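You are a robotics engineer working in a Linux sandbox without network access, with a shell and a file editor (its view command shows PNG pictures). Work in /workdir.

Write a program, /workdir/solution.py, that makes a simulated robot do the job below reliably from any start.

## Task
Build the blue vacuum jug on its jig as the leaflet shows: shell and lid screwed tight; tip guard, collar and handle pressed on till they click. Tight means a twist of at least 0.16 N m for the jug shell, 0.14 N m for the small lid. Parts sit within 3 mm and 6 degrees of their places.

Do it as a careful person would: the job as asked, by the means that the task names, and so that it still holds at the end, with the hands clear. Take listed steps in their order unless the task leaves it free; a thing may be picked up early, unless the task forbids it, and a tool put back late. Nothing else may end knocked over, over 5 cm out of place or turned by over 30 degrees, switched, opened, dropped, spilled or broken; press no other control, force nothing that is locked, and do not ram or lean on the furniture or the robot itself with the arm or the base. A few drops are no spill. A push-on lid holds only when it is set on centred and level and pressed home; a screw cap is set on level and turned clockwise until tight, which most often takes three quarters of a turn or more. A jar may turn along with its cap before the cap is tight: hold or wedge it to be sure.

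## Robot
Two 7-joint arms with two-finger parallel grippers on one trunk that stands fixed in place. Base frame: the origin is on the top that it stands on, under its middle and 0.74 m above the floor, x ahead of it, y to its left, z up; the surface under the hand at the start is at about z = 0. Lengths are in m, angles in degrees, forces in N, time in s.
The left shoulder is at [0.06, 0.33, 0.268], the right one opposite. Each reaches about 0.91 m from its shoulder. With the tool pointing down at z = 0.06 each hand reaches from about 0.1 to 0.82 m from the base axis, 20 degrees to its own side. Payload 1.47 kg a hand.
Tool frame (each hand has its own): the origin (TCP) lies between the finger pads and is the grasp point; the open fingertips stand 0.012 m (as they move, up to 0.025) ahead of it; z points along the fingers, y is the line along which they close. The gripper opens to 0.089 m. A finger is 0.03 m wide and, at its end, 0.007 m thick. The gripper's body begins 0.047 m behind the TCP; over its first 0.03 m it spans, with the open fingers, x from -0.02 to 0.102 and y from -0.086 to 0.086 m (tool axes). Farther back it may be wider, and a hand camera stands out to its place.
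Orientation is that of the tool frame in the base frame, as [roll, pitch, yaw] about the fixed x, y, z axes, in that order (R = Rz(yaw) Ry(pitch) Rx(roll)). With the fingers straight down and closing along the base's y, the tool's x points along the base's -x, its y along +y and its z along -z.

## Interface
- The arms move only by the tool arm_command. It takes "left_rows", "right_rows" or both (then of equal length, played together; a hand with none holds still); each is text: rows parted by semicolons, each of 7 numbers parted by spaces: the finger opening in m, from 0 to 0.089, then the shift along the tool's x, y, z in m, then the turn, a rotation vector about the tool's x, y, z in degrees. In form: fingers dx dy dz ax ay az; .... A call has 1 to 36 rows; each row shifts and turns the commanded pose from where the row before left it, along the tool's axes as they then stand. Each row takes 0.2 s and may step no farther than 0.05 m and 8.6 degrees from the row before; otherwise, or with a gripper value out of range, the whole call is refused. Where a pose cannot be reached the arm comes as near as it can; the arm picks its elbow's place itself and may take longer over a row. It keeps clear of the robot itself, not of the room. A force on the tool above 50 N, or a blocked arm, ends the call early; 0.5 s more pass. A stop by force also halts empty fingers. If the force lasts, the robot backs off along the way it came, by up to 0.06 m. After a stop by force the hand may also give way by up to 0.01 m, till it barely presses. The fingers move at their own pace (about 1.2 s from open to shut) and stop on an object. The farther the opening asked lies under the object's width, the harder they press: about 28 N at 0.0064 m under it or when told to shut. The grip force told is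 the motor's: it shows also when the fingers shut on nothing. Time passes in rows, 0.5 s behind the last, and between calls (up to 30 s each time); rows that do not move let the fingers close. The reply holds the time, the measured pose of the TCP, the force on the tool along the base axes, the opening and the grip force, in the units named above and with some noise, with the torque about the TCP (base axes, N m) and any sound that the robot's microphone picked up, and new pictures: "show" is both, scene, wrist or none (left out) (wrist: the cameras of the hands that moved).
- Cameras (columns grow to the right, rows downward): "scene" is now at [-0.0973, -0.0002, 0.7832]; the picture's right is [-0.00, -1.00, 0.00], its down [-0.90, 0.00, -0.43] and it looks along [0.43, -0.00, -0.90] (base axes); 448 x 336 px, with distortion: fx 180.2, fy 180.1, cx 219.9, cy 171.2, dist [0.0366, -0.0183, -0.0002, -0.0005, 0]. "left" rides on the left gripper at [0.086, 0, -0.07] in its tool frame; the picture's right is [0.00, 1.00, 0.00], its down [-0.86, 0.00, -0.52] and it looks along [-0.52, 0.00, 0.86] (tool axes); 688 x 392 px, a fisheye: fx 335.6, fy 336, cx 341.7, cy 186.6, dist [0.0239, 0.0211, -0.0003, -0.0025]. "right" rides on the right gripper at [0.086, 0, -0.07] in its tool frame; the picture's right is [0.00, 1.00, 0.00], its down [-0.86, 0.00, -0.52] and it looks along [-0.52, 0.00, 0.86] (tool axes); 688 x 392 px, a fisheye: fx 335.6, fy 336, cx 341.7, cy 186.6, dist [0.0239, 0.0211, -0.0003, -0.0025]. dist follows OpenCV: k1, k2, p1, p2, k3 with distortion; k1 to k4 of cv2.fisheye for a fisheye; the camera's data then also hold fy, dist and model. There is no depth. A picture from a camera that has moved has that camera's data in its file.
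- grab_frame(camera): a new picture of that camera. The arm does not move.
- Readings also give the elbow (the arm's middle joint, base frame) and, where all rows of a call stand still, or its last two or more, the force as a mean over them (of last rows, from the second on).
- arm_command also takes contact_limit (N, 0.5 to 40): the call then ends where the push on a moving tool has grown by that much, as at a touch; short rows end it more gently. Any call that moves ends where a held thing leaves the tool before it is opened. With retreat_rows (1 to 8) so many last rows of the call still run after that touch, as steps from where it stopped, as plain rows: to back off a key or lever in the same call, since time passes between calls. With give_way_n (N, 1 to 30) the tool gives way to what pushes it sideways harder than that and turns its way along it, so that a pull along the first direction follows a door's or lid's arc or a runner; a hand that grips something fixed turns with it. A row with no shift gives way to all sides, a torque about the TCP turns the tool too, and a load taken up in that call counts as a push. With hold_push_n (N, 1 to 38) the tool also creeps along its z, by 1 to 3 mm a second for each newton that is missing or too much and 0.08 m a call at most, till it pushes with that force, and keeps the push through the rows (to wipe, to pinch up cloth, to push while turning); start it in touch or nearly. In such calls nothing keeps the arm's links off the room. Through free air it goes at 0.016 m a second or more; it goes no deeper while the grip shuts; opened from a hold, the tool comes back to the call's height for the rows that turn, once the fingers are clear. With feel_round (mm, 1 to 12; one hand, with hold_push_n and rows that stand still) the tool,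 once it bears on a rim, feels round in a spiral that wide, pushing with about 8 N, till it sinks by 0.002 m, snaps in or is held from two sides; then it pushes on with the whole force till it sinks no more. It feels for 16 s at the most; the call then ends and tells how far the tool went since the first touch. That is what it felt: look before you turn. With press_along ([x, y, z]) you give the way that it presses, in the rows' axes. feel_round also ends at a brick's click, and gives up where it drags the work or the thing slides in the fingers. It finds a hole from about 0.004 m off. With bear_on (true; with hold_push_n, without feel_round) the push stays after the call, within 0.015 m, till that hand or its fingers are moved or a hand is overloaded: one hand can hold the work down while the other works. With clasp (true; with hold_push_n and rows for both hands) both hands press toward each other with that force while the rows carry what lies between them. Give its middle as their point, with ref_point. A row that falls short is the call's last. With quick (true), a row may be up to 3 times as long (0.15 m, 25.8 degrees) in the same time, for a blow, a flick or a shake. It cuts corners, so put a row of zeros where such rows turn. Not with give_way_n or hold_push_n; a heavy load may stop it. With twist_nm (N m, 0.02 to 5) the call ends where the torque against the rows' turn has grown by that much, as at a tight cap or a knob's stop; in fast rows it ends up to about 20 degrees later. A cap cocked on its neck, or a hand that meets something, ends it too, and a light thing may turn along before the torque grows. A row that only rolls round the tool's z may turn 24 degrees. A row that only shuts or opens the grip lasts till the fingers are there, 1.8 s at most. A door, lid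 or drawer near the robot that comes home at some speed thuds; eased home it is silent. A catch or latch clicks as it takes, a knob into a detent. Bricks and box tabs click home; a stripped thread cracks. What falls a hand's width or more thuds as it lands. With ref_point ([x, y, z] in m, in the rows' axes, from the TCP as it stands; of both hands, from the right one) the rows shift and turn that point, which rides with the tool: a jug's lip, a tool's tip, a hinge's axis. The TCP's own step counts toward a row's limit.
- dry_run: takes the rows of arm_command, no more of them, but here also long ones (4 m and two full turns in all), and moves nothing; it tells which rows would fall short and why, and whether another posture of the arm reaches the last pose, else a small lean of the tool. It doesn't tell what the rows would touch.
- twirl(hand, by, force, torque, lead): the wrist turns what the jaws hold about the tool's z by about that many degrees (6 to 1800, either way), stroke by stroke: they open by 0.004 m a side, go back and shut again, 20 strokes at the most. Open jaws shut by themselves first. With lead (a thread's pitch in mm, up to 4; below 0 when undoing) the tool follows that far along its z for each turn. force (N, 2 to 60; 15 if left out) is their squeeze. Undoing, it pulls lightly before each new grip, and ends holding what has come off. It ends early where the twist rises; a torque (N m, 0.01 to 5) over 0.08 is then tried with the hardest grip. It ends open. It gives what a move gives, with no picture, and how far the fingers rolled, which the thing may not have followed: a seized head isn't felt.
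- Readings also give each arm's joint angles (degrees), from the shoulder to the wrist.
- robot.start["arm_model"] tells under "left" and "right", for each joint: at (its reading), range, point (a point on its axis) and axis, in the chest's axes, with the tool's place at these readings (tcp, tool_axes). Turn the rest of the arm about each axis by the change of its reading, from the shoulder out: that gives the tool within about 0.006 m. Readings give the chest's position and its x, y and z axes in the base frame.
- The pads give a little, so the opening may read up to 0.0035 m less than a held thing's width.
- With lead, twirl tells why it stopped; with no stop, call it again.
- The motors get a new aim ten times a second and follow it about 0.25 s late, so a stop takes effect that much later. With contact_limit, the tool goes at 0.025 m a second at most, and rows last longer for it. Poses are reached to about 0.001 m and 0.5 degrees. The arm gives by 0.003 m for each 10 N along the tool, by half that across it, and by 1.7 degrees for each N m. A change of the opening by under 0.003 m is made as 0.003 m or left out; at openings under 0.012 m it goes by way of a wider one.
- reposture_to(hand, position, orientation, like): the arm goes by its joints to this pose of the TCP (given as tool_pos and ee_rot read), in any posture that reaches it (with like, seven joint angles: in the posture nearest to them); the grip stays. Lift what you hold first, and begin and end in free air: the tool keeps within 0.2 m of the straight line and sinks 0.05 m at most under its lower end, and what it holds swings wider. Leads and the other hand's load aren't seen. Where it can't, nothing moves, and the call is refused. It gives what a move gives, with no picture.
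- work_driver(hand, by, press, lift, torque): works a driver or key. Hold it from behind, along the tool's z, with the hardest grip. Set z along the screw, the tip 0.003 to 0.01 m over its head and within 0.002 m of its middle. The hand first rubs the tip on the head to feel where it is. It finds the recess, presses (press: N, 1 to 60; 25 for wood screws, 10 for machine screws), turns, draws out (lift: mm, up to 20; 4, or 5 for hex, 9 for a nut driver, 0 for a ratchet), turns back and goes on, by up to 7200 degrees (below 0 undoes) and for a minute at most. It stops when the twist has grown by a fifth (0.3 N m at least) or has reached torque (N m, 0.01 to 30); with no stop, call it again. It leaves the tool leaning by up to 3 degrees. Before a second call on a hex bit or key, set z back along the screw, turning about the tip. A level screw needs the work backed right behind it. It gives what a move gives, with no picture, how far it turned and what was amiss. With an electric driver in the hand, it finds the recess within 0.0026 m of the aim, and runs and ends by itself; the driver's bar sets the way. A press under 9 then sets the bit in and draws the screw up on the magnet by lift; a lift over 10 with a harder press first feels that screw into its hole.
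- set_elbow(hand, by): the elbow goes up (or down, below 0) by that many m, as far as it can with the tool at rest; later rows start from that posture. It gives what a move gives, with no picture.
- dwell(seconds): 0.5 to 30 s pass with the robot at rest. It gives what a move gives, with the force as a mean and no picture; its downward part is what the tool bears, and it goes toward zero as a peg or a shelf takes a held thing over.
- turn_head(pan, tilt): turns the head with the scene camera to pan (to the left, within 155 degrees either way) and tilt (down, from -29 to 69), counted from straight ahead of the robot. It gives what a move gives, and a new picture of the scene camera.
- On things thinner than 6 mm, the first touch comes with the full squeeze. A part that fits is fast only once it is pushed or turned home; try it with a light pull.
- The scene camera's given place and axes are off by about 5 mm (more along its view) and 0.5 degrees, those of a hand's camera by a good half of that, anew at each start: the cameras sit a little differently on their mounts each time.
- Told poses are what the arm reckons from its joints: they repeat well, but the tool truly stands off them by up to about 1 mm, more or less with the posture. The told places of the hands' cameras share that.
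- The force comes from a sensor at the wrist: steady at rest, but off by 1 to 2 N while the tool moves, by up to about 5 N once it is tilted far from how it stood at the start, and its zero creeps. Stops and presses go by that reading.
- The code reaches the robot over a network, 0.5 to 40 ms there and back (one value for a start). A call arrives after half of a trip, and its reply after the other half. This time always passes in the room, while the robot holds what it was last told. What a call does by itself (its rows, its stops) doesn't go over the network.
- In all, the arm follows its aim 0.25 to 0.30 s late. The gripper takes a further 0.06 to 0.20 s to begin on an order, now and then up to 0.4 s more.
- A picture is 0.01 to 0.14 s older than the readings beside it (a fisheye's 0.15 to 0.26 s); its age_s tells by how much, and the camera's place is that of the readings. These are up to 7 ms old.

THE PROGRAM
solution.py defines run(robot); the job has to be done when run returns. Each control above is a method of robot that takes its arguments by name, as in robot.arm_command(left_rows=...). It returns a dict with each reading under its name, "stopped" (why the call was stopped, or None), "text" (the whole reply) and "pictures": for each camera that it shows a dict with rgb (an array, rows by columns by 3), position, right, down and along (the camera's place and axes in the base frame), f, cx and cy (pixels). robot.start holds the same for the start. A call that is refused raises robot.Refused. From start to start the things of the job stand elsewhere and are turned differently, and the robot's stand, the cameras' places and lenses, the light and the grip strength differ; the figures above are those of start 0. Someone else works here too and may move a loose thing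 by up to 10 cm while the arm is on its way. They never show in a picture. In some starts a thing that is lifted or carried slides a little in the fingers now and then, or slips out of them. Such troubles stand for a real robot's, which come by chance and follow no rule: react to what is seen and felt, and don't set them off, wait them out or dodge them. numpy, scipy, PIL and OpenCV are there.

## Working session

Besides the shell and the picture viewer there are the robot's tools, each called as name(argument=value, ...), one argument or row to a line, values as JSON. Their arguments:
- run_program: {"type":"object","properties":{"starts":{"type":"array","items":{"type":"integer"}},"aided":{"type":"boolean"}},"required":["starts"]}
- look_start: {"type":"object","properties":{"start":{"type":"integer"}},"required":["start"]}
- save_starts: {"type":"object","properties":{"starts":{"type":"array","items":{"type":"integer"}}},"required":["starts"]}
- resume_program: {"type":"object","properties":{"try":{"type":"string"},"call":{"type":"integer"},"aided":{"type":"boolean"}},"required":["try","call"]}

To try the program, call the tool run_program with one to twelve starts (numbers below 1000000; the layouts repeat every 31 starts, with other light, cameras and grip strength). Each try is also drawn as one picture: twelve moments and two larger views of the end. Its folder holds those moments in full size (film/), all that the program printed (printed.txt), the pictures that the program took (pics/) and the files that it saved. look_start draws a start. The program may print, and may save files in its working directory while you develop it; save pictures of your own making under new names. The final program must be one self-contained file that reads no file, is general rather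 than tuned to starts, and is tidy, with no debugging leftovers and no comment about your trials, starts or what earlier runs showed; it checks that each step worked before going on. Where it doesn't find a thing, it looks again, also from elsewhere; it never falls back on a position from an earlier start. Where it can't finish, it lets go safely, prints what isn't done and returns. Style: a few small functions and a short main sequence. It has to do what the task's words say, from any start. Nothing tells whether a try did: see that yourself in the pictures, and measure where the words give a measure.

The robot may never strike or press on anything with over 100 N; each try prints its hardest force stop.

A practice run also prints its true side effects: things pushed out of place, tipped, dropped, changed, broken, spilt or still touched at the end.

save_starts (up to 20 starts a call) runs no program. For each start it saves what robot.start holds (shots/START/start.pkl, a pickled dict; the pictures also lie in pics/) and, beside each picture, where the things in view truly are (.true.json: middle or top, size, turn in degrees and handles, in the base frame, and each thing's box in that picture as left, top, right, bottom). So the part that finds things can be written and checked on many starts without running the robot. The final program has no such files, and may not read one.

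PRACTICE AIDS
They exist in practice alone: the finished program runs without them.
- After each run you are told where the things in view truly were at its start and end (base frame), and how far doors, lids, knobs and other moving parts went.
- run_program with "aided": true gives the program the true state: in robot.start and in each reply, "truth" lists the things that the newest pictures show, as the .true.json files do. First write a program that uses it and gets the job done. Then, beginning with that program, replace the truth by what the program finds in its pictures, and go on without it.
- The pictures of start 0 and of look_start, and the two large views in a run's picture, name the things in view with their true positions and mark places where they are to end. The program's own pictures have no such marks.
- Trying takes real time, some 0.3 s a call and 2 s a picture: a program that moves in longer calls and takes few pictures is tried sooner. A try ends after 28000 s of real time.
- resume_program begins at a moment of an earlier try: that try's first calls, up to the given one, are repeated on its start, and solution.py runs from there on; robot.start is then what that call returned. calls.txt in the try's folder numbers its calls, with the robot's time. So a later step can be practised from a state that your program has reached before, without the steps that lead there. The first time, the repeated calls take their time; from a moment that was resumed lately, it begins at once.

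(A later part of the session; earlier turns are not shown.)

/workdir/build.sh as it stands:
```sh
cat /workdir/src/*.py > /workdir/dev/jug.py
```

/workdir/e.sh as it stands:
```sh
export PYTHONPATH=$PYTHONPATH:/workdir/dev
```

```bash
cd /workdir && . ./e.sh && sh build.sh && wc -l dev/jug.py src/*.py && cat dev/wrapper.py
```

```text
  2021 dev/jug.py
   213 src/1_geometry.py
   137 src/2_parts.py
   372 src/3_vision.py
   384 src/4_arms.py
   207 src/5_cell.py
   402 src/6_steps.py
   306 src/7_work.py
  4042 total
import sys; sys.path.insert(0,'/workdir/dev')
import harness
def run(robot): harness.go(robot)
```

```bash
cd /workdir && cp dev/wrapper.py solution.py && cat dev/harness.py && cat src/6_steps.py
```

```text
"""dev wrapper: logs calls, keeps pictures and states"""
import sys,os,pickle,time,traceback,functools
sys.path.insert(0,'/workdir/dev')
import jug
from jug import *
np.set_printoptions(precision=4,suppress=True,linewidth=200)
HAND=['left']; T0=time.time(); N=[0]; PICS=[]; TRUTH={}
NM={CAP:'small base cap',GUARD:'tip guard',CUSHION:'rubber cushion',LINER:'glass liner',GASKET:'neck gasket',SHELL:'jug shell',RING:'trim ring',COLLAR:'spout collar',STRAINER:'short strainer',LID:'small lid',HANDLE:'jug handle'}
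ALL={t.name:t for t in [*SEARCH_ORDER,HANDLE]}
def log(*a): print(f'{N[0]:3d} {time.time()-T0:4.0f}s',*a,file=open('log.txt','a'))
TROUBLES=[]; LIMIT=[8]
def _print(*a):
    log('PRINT',*a); print(*a)
    if 'moving' not in a[0] and 'giving' not in a[0] and ':' in a[0]: TROUBLES.append(a[0])
    if 'not found' in a[0] or TROUBLES.count(a[0])>=3 or len(TROUBLES)>LIMIT[0]: raise SystemError('dev abort')
jug.print=_print
def fmt(p): return 'None' if p is None else f'{(p.p*1000).round(1)} t{p.tilt:.1f} y{p.yaw:.1f}'
def vs(th,p):
    t=TRUTH.get(NM.get(th))
    if t is None or p is None: return ''
    c=np.array(t['centre']); m=th.middle(p)
    if th is HANDLE: m=p.apply([0,0,0.0645])
    return f"| err {((m-c)*1000).round(1)} truth t{t['tilt']} y{t['yaw']}"
_call=Cell.call
def call(s,name,**kw):
    try: r=_call(s,name,**kw)
    except s.robot.Refused as e: log('   REFUSED',name,kw.get('position'),np.round(kw.get('like',0)),e); raise
    N[0]+=1
    h=HAND[0]=kw.get('hand') or ('left' if 'left_rows' in kw else 'right' if 'right_rows' in kw else HAND[0])
    extra=[l for l in r['text'].split('\n') if not l.startswith(('t:','left','right','chest','head','stops so'))]
    rows=kw.get(h+'_rows','')
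    log('   .',name[:3],h[0],rows.count(';')+1,{k:v for k,v in kw.items() if not k.endswith('rows') and k not in('like','position','orientation','hand')} or '',r.get('t'),r.get(h+'_tool_pos'),r.get(h+'_ee_rot'),'q7',r[h+'_joint angles'][6],'F',r.get(h+'_force'),'M',r.get(h+'_moment'),'w',r.get(h+'_grip_width'),r.get(h+'_gripper_force'),extra or '')
    if r.get('pictures'):
        TRUTH.clear(); TRUTH.update({t['name']:t for t in r.get('truth') or []})
        p=dict(r['pictures'][h]); p['rgb']=cv2.imencode('.png',p['rgb'])[1]; a=s.arms[h=='right']
        os.makedirs('looks',exist_ok=True)
        pickle.dump(dict(pic=p,truth=dict(TRUTH),side=h,width=a.width,tool=a.pose,mount=a.mount,where={k.name:v for k,v in s.where.items()},load=a.load and (a.load.part.name,a.load.pose,a.load.sighting),built=[t.name for t in s.built],by=next(f.name for f in traceback.extract_stack()[::-1] if f.name not in('call','follow','wait','look'))),open(f'looks/{N[0]:04d}.pkl','wb'))
    return r
Cell.call=call
SHARES=[]
_ag=View.agreement
def ag(s,*a,**k):
    r=_ag(s,*a,**k); SHARES.append(round(float(r),2)); return r
View.agreement=ag
def wrap_(owner,name,after):
    f=getattr(owner,name)
    @functools.wraps(f)
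    def g(*a,**k):
        SHARES.clear(); t=time.time()
        try: r=f(*a,**k)
        except Trouble as e: log(name,'TROUBLE',e,SHARES[-4:]); raise
        log(name,after(r,*a,**k)); return r
    setattr(owner,name,g)
wrap_(jug,'find',lambda r,th,v,h=():f'{th.name} n={len(v)} {fmt(r)} {[(round(float(d[0]),2),round(float(d[1]),2)) for d in jug.DEBUG]}' if hasattr(jug,'DEBUG') else f'{th.name} n={len(v)} {fmt(r)}')
wrap_(jug,'calibrate',lambda r,v,j:f'n={len(v)} {fmt(r[0])} jig {fmt(r[1])} {SHARES[-4:]}')
wrap_(jug,'close_look',lambda r,c,a,p,*x:f'{p.name} {SHARES} {fmt(c.where.get(p))} {vs(p,c.where.get(p))}')
_rl=jug.refit_load
def rl(arm,view):
    b=arm.load.pose; SHARES.clear()
    try: return _rl(arm,view)
    finally:
        pt=arm.load.part; log('refit',pt.name,SHARES,'moved',((pt.middle(arm.load.pose)-pt.middle(b))*1000).round(1),Rotation.from_matrix(arm.load.pose.R@b.R.T).as_rotvec(degrees=True).round(1),vs(pt,arm.load_pose))
jug.refit_load=rl
wrap_(jug,'line_up',lambda r,c,a,s,seat:f'{SHARES[-1:]} {fmt(r)} shift {((r.p-seat.p)*1000).round(1)}')
wrap_(jug,'lower',lambda r,a,*x,**k:f'{r*1000:.1f}')
_fit=jug.fit_all; LAST=[None]
def fit(*a,**k): LAST[0]=_fit(*a,**k); return LAST[0]
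jug.fit_all=fit
RATED=[]
_rt=jug.rating
def rt(*a): r=_rt(*a); RATED.append(round(float(r),2)); return r
jug.rating=rt
def scanned(r,c,th,m,h,hints):
    x=sorted(RATED)[::-1][:4]; RATED.clear(); return f'{th.name} at {m.round(2)} h{h[0]} {x} {fmt(r[1])} {vs(th,r[1])}'
wrap_(Cell,'scan',scanned)
wrap_(Cell,'recover',lambda r,c,th,*a:f'{th.name} {fmt(c.where[th])}')
wrap_(jug,'inspect',lambda r,c,a,s,seat:f'{s.part.name} {r} {SHARES} {fmt(seat.inverse()@LAST[0])} {vs(s.part,LAST[0])}')
wrap_(jug,'restage',lambda r,c,s:f'{s.part.name} {r} {fmt(c.where.get(s.part))}')
_take=jug.take
def take(c,ch):
    a,l,q=ch[0]; log('take',l.part.name,a.side,'lean',round(180-l.pose.tilt),'rest',round(l.rest.tilt),round(l.rest.p[2]*1000),'cost',round(l.cost,1),q.round()); return _take(c,ch)
jug.take=take
def state(c): return dict(where={k.name:v for k,v in c.where.items()},built=[t.name for t in c.built],mounts=[a.mount for a in c.arms],n=N[0],model=c.robot.start['arm_model'],chest=c.robot.start['chest position'])
_install=jug.install
def install(c,step):
    log('=== STEP',step.part.name); pickle.dump(state(c),open(f'state_{N[0]}.pkl','wb'))
    return _install(c,step)
jug.install=install
class RB:
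    def __init__(s,robot,S): s._r=robot; s.start={**robot.start,'arm_model':S['model'],'chest position':S['chest']}
    def __getattr__(s,n): return getattr(s._r,n)
def resume(robot,path,lost={}):
    S=pickle.load(open(path,'rb')); N[0]=S['n']
    def ready(c):
        c.where={ALL[k]:v for k,v in S['where'].items()}; c.built=[ALL[k] for k in S['built']]; c.missing=set()
        for a,m in zip(c.arms,S['mounts']): a.mount=m; a.opening=a.width
        for k,p in lost.items(): c.where[ALL[k]]=Pose(p); c.lose(ALL[k])
    Cell.get_ready=ready; inst=jug.install
    jug.install=lambda c,s: None if s.part in c.built else inst(c,s)
    go(RB(robot,S))
def go(robot):
    try: jug.run(robot)
    except Exception as e: log(traceback.format_exc()); print('EXC',repr(e)[:200])
    log('END')


# ---------------------------------------------------------------- the leaflet's steps

TIGHT = 0.32
PAD_SPOTS = [(0, 0.008), (0, 0.005), (0.008, 0.006), (-0.008, 0.006), (0.011, 0.004), (-0.011, 0.004)]


@dataclass(eq=False)
class Hold:
    """A way to grip a part, in its own frame: the fingertips go down to `tips`, where it is `width` wide."""
    tips: float
    width: float
    squeeze: float = 0.007
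    along: float = 0.0
    aside: float = 0.0
    yaws: tuple = range(0, 360, 10)
    leans: tuple = (0, 20, -20, 35, -35, -50)

    @property
    def opening(self):
        return min(OPEN, self.width + 0.013)

    def tool(self, yaw, lean, aside=0.0):
        """The tool's pose on the part. A leaning pad holds it near its lowest corner."""
        R = tool_down(yaw, lean)
        corner = 0.015 * np.sign(lean) * R[:, 0]
        beyond = (corner + 0.012 * R[:, 2]) * [1, 1, 0] * (0.6 if abs(lean) < 40 else 1)
        place = [self.along, 0, self.tips] + aside * R[:, 1] + beyond
        return Pose(place - corner - finger_reach(self.width) * R[:, 2], R)

    def loads(self, part, leans):
        hand = hand_balls(self.width)[PADS:]
        tools = [self.tool(*way) for way in itertools.product(self.yaws, leans, {self.aside, -self.aside})]
        return [Load(part, self, tool.inverse(), (180 - tool.tilt) / 30) for tool in tools
                if gap(hand, tool, [part.shape.distance]) > 0]

    def headroom(self, tool):
        """How far the hand stays above the bench while its fingers shut."""
        tips = tool.p[2] + tool.R[2] @ [0, 0, finger_reach(self.width)]
        corner = tips - abs(tool.R[2, :2]) @ [0.015, self.opening / 2 + 0.007]
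        return min(corner, gap(hand_balls(self.opening)[PADS:], tool, [lambda points: points[:, 2]]) - 0.003)

    def landing(self, part, tool):
        """The most upright pose in which the part can be let go on the bench, with the tool at that pose on it.
        The more it would still lean, the higher that may be. Just short of its side it could fall either way."""
        axis = np.cross(UP, tool.R[:, 2])
        for tilt in (*range(0, 65, 5), *range(90, 180, 5)):
            R = Rotation.from_rotvec(tilt * axis / (norm(axis) + 1e-9), degrees=True).as_matrix()
            rest = Pose(max(0, part.shape.depth(R) - R[2] @ part.shape.middle) * UP, R)
            if (rest @ tool).tilt > 107 and self.headroom(rest @ tool) > -(3 + tilt / 5) * MM:
                return rest.shifted(max(0, -self.headroom(rest @ tool)) * UP)
        return rest

    def pinches(self, part, pose, solids):
        """Grips from all sides for a part that has tumbled to that pose, if need be with a corner of the pads."""
        hand, shut = hand_balls(self.opening), hand_balls(self.width) - [0, 0, 0, 2.5 * MM]
        for yaw, lean in itertools.product(self.yaws, range(-175, 180, 10)):
            R = tool_down(yaw, lean)
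            point = [self.along, 0, min(self.tips + 0.004, part.shape.height - MM)] + self.aside * R[:, 1]
            for edge, depth in PAD_SPOTS if (pose.R @ R)[2, 2] < -0.45 and abs((pose.R @ R)[2, 1]) < 0.4 else ():
                tool = Pose(point + R @ [edge, 0, depth - finger_reach(self.width)], R)
                if (self.headroom(pose @ tool) > 0 and gap(hand, pose @ tool, solids) > 0.002
                        and gap(shut, tool, [part.shape.distance]) > 0):
                    rest = self.landing(part, tool)
                    awkward = (360 - (pose @ tool).tilt - (rest @ tool).tilt) / 30 + abs(edge) / 0.005
                    fall = part.middle(rest)[2] - part.shape.depth(rest.R)
                    yield Load(part, self, tool.inverse(), rest.tilt / 4 + fall / 0.004 + awkward, rest)


def lower(arm, pose, depth):
    """Lower the load gently, to `depth` under that pose at most; returns how far above the pose it came to bear."""
    height = math.inf
    while 0.003 < arm.load_pose.p[2] - pose.p[2] < height - 0.001 or height == math.inf:
        height = arm.load_pose.p[2] - pose.p[2]
        arm.rise(-height - depth, step=0.003, contact_limit=4)
    arm.check_grip()
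    return arm.load_pose.p[2] - pose.p[2]


def rub_in(arm, pose, depth):
    """A peg has too little play to drop in by itself, so it is led round in small circles under a light push."""
    height = lower(arm, pose, depth)
    if height < 0.003:
        return height
    arm.follow([arm.aimed.shifted(aside) for aside in [*np.tile(circle(MM, 0, 6), (2, 1)), 0]], hold_push_n=2.5)
    arm.ease()
    return lower(arm, pose, depth)


def lower_in(arm, pose, depth):
    """Lower the load to that pose; where it bears too high, lift it and try again a little aside."""
    above, heights = arm.aimed, []
    attempt, spacing = (rub_in, 2 * MM) if arm.load.part is HANDLE else (lower, MM)
    for aside in sorted(square(2 * spacing, spacing), key=norm)[:21]:
        if heights:
            arm.rise(above.p[2] - arm.aimed.p[2])
            arm.move(above.shifted(aside))
        heights.append(attempt(arm, pose, depth))
        if heights[-1] < max(0.0045, max(heights) - 0.005):
            return heights[-1]
    raise Trouble(f"it stays {min(heights) / MM:.0f} mm too high")


def set_on(arm, step, seat):
    lower_in(arm, step.first_touch(seat), step.touch - step.home + MM)


def stir_on(arm, step, seat):
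    """A ring swings between the pads where it catches, so it is led down over the rim in small circles."""
    lower(arm, step.first_touch(seat), 0)
    centre, rounds = arm.aimed, np.tile(circle(1.5 * MM, 0, 6), (6, 1))[:35]
    arm.follow([centre.shifted(aside - 0.2 * MM * k * UP) for k, aside in enumerate([*rounds, np.zeros(3)])])
    lower(arm, seat, MM)


def drop_onto_hexagon(arm, step, seat):
    """Turn the cap under a light push till its socket takes the jig's hexagon."""
    for _ in range(2):
        if arm.load_pose.p[2] > step.home + 2.5 * MM:
            arm.twist(seat.p, 66, rate=3, hold_push_n=5, twist_nm=0.12)
            arm.ease()
    if arm.load_pose.p[2] > step.home + 2.5 * MM:
        raise Trouble("it does not drop onto the hexagon")


def clicks(arm, sink):
    """Push harder and harder till there is a click, or till the hand has sunk that far without one."""
    try:
        arm.press(43, lambda sunk: "snap" in arm.cell.heard or sunk > sink)
    except Trouble:
        if "snap" not in arm.cell.heard:  # the jolt of a click may trip the force stop
            raise
    return "snap" in arm.cell.heard


def touch_top(arm, step, seat):
    """Let go of the part and set the fingertips on its top."""
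    opening, along = step.pushed_by
    top = Pose(seat.apply([along, 0, step.part.shape.height + finger_reach(opening)]), tool_down(arm.pose.yaw))
    arm.release()
    arm.rise(top.p[2] + 0.016 - arm.pose.p[2], step=0.006)
    arm.fingers(opening)
    arm.settle(top.shifted(0.014 * UP))
    arm.rise(-0.015, step=0.004, contact_limit=4)
    return top


def press_top(arm, step, seat):
    touch_top(arm, step, seat)
    if not clicks(arm, 0.005):
        raise Trouble("it does not click")


def press(arm, step, seat):
    """Push the part home in the grip. Where it slides in the fingers instead, push on its top."""
    if not clicks(arm, 0.003):
        press_top(arm, step, seat)


def tamp(arm, step, seat):
    """A soft ring slides in the light grip where it drags, so it is pushed down from above."""
    touch_top(arm, step, seat)
    arm.press(10, lambda sunk: sunk > 0.012)


def screw(arm, step, seat):
    """Turn it clockwise by half turns till it is tight."""
    arm.cell.engaged = step.part
    for _ in range(7):
        slack = arm.reading("moment")[2]
        stiff = arm.twist(seat.p, np.clip(110 - arm.wound, 12, 180), hold_push_n=5, twist_nm=0.1)
        while stiff and abs(arm.reading("moment")[2] - slack) < TIGHT and arm.wound < 150:
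            arm.twist(seat.p, 2, hold_push_n=5)
        if abs(arm.reading("moment")[2] - slack) >= TIGHT:
            if arm.load_pose.p[2] > step.home + 2 * MM:
                raise Trouble("it is stiff before it is down")
            arm.ease()
            return
        arm.ease()
        regrip(arm, step, seat)
    raise Trouble("it does not get tight")


def regrip(arm, step, seat):
    """Let go, turn the hand back by half a turn above the part, and grip it again."""
    pose = Pose([*seat.p[:2], arm.load_pose.p[2]], turn("z", arm.load_pose.yaw))
    load = Load(step.part, step.hold, step.hold.tool(arm.pose.yaw + 180 - pose.yaw, 0).inverse())
    arm.release()
    arm.rise(0.024)
    arm.twist(arm.aimed.p, -180, rate=15)
    arm.settle(pose @ load.pose.inverse())
    arm.grasp(load, pose)


@dataclass(eq=False)
class Step:
    """How a part goes on. Its underside is clear of the jug above `clear`, first bears on it at `touch` and ends at
    `home`. It is lined up with `base`, held with one of the `leans` and brought home by the `actions`. `spares` are
    further holds, good only for moving it about the bench. `pushed_by` is the opening of the fingers that push on its
    top, and where along it they do."""
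    part: Thing
    hold: Hold
    clear: float
    touch: float
    home: float
    actions: tuple = (set_on,)
    base: Thing = JIG
    leans: tuple = (0,)
    beside: float = 0.0
    headings: tuple = range(0, 360, 30)
    spares: tuple = ()
    pushed_by: tuple = (0.0, 0.0)

    def seats(self, jig):
        return [jig @ Pose([0, self.beside, self.home], turn("z", yaw)) for yaw in self.headings]

    def first_touch(self, seat):
        return seat.shifted((self.touch - self.home) * UP)

    @property
    def fastens(self):
        return self.actions[-1] in (press, press_top, screw)

    def sits(self, pose, seat, play):
        """Whether the pose is the seat's, with that much play to the sides."""
        off = self.part.middle(pose) - self.part.middle(seat)
        turned = self.part in (COLLAR, HANDLE) and abs(wrap(pose.yaw - seat.yaw)) > 6
        return norm(off[:2]) < play and abs(off[2]) < 0.003 and pose.tilt < 6 and not turned


COARSE = range(0, 360, 20)
BESIDE_LUGS = (-40, -20, 0, 20, 40, 140, 160, 180, 200, 220)
NECK_LEANS = (0, 20, -20, 45, -45, 70, -70, 90, -90)
STEPS = [
    Step(CAP, Hold(0.0125, 0.0796), 0.018, 0.017, 0.012, (set_on, drop_onto_hexagon), spares=[Hold(0, 0.036)]),
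    Step(GUARD, Hold(0.004, 0.0148), 0.032, 0.023, 0.0225, (set_on, press)),
    Step(CUSHION, Hold(0.003, 0.0348, squeeze=0.0018), 0.034, 0.0345, 0.022, (stir_on, tamp), pushed_by=(0.019, 0)),
    Step(LINER, Hold(0.122, 0.038, yaws=COARSE, leans=NECK_LEANS), 0.034, 0.026, 0.026, leans=NECK_LEANS,
         spares=[Hold(0.040, 0.0696, leans=(90, -90, 75, -75))]),
    Step(GASKET, Hold(0.005, 0.008, squeeze=0.005, aside=0.0175, leans=(20, -20, 35, -35)), 0.162, 0.154, 0.1535,
         leans=(20, -20), base=LINER, spares=[Hold(-0.004, 0.0034, squeeze=0.0034, aside=0.0205)]),
    Step(SHELL, Hold(0.124, 0.0508, yaws=COARSE, leans=NECK_LEANS), 0.165, 0.029, 0.024, (set_on, screw),
         spares=[Hold(0.082, 0.083, leans=(90, -90))]),
    Step(RING, Hold(0, 0.0608), 0.165, 0.163, 0.144, (stir_on,)),
    Step(COLLAR, Hold(0.018, 0.058, yaws=BESIDE_LUGS), 0.165, 0.150, 0.149, (set_on, press), headings=[-90],
         pushed_by=(0.046, 0)),
    Step(HANDLE, Hold(0.1055, 0.0149, along=0.010, yaws=(0, 180), leans=(0,)), 0.081, 0.068, 0.068, (set_on, press_top),
         beside=0.0572, headings=[-90], pushed_by=(0, 0.009),
         spares=[Hold(0.078, 0.008, squeeze=0.008, along=-0.023, yaws=(90, 270)),
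                 Hold(0.078, 0.0149, along=-0.023, yaws=(0, 180))]),
    Step(STRAINER, Hold(0.037, 0.041), 0.185, 0.1465, 0.129, spares=[Hold(0.010, 0.0267)]),
    Step(LID, Hold(0.017, 0.059, yaws=BESIDE_LUGS), 0.185, 0.1763, 0.1723, (set_on, screw), headings=[-90],
         spares=[Hold(0.003, 0.042)]),
]
STEP_OF = {step.part: step for step in STEPS}


# ---------------------------------------------------------------- planning

def taking(tool):
    return [tool.backed(0.06), tool, lifted(tool, 0.06)]


def seating(cell, step, load):
    """Ways to bring the load onto the jug: from above, to the first touch, and on through a first turn."""
    ways, turns = [], (25, 50, 75) if step.part in (CAP, SHELL, LID) else ()
    for seat in step.seats(cell.where[JIG]):
        down = step.first_touch(seat) @ load.pose.inverse()
        above = down.shifted((step.clear + 0.04 - step.touch) * UP)
        ways.append([above, down, *(down.spun(-angle, seat.p) for angle in turns)])
    return ways


def putting(spots, load):
    return [taking(spot @ load.rest @ load.pose.inverse())[::-1] for spot in spots]


def plans(cell, loads, onward, skip=(), where=None, count=5):
    """(arm, load, posture) for the best ways to take a part such that one of the ways `onward(load)` is open."""
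    grips = [(load, (where or cell.where)[load.part] @ load.pose.inverse()) for load in loads]
    grips = [(load, taking(tool)) for load, tool in grips if tool.tilt > 115 and load.hold.headroom(tool) > -MM]
    if not grips:
        return []
    loads, ways = zip(*grips)
    part, opening = loads[0].part, loads[0].hold.opening
    near = cell.solids([part, STAND] if loads[0].hold is STEP_OF[HANDLE].hold else [part], where)
    picks = [(cost + loads[i].cost, arm, i, q) for arm in cell.arms for cost, i, q in arm.options(ways, near, opening)]
    found, tried = [], set()
    for cost, arm, i, q in sorted(picks, key=lambda pick: pick[0]):
        if (arm, i) in tried or len(found) == count or len(tried) == 40:
            continue
        tried.add((arm, i))
        rest = arm.options(onward(loads[i]), cell.solids([part, *skip], where), opening, loads[i])
        if rest and arm.route(q, cell.solids((), where)):
            found.append((cost + rest[0][0], arm, loads[i], q))
    return [plan[1:] for plan in sorted(found, key=lambda plan: plan[0])]


def seat_plans(cell, step, count=5, lying_at=None):
    """Plans to take the part straight to the jug, for when all steps before it are done."""
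    before = {earlier.part: earlier.seats(cell.where[JIG])[0] for earlier in STEPS[:STEPS.index(step)]}
    where = {**cell.where, **before, step.part: lying_at or cell.where[step.part]}
    return plans(cell, step.hold.loads(step.part, step.leans), lambda load: seating(cell, step, load), [JIG, *before],
                 where, count)


def free_places(cell, part):
    """Places on the bench, first those where the hand has the most room."""
    jig = cell.where[JIG]
    places = bench_grid([(0.16, 0.5), (max(-0.5, jig.p[1] - 0.5), 0.55)], 0, 0.02).reshape(-1, 3)
    solids = cell.solids([part]) + [cylinder(jig, 0.09, 0, 0.2)]
    solids += [cylinder(Pose(arm.shoulder), 0.11, -0.3, 0) for arm in cell.arms]
    room = np.min([solid(places) for solid in solids], 0)
    scores = np.minimum(room, 0.14) - 0.08 * norm(places - jig.p)
    scores[room < part.shape.radius + 0.02] = -1
    while scores.max() > -1:
        place = places[scores.argmax()]
        scores[norm(places - place) < 0.10] = -1
        yield place


def turned_round(part, spots):
    return [spot.spun(yaw, part.middle(spot)) for spot in spots for yaw in range(0, 360, 30)]


def standings(cell, step):
    """Poses in which to stand a part up: in its holder if it needs one, else where it can be put on from."""
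    if step.part in HOLDERS:
        stand, inside = HOLDERS[step.part]
        return turned_round(step.part, [cell.where[stand] @ inside])[:1 if step.part is HANDLE else None]
    spots = (Pose(place) for place in free_places(cell, step.part) if seat_plans(cell, step, 1, Pose(place)))
    return turned_round(step.part, itertools.islice(spots, 5))


def lyings(cell, part, pose):
    """Poses in which to lay a part down, tilted as at that pose unless it has its own way to lie."""
    R = (part.tumbled[0][0] if part.tumbled else pose).R
    above = part.shape.depth(R) * UP - R @ part.shape.middle
    return turned_round(part, [Pose(place + above, R) for place in itertools.islice(free_places(cell, part), 5)])


def holder(part, spots):
    """The thing that a part is set into at those spots, if any."""
    return HOLDERS[part][:1] if part in HOLDERS and spots[0].tilt < 45 else ()


def rightings(cell, step, pose):
    """Lists of grips by which a part at that pose may be stood up or brought nearer to that, the better ones first."""
    yield step.hold.loads(step.part, step.hold.leans)
    most = 1 if step.part is HANDLE else max(pose.tilt - 20, 30)
    for hold in () if step.part.tumbled else (step.hold, *step.spares):
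        yield [load for load in hold.pinches(step.part, pose, cell.solids([step.part])) if load.rest.tilt < most]


def shiftings(cell, step, pose):
    """Lists of grips by which a part that lies at that pose may be moved, to lie much as it does."""
    for hold in (step.hold, *step.spares):
        if step.part.tumbled:
            yield hold.loads(step.part, hold.leans)
        else:
            yield [replace(load, rest=Pose(), cost=(180 - (pose @ load.pose.inverse()).tilt) / 30)
                   for load in hold.pinches(step.part, pose, cell.solids([step.part]))]


def move_plans(cell, step, pose, grips, spots):
    """Plans to move a part from that pose to one of the spots, by the first list of `grips` that allows of any."""
    for loads in grips(cell, step, pose) if spots else ():
        found = plans(cell, loads, lambda load: putting(spots, load), holder(step.part, spots),
                      {**cell.where, step.part: pose})
        if found:
            return found
    return []


def restage_plans(cell, step):
    """Plans to stand a part up in a better place or else to lay it where that can be done, and the poses to aim for."""
    pose, stands = cell.where[step.part], standings(cell, step)
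    found = move_plans(cell, step, pose, rightings, stands)
    if found or pose.tilt < 45:
        return found, stands
    spots = lyings(cell, step.part, pose)
    if not step.part.tumbled:
        spots = list(itertools.islice((s for s in spots[::2] if move_plans(cell, step, s, rightings, stands)), 3))
    return move_plans(cell, step, pose, shiftings, spots), spots


def draggings(cell, part):
    """Ways for shut fingers to draw a part along by its top, first those that leave the most room around it."""
    pose, solids = cell.where[part], cell.solids([part])
    points = pose.apply(np.vstack(part.shape.hulls))
    highest = points[points[:, 2] > points[:, 2].max() - MM]
    top = highest[norm(highest - highest.mean(0)).argmin()] + finger_reach(0) * UP

    def room(offsets):
        return np.min([solid(part.middle(pose) + offsets) for solid in solids], 0)

    least, around = min(0.8 * room(np.zeros((1, 3)))[0], part.shape.radius), circle(part.shape.radius + 0.015, 0, 24)
    shifts = [shift for shift in circle(0.025, 0, 12) if room(np.linspace(0, shift, 9)).min() > least]
    shifts.sort(key=lambda shift: -np.sqrt(np.maximum(room(around + shift), 0)).sum())
    return [[Pose(top + by, tool_down(heading(shift) + yaw)) for by in (0.045 * UP, 0, shift)]
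            for shift in shifts[:3] for yaw in (0, 180, 90, -90)]
```

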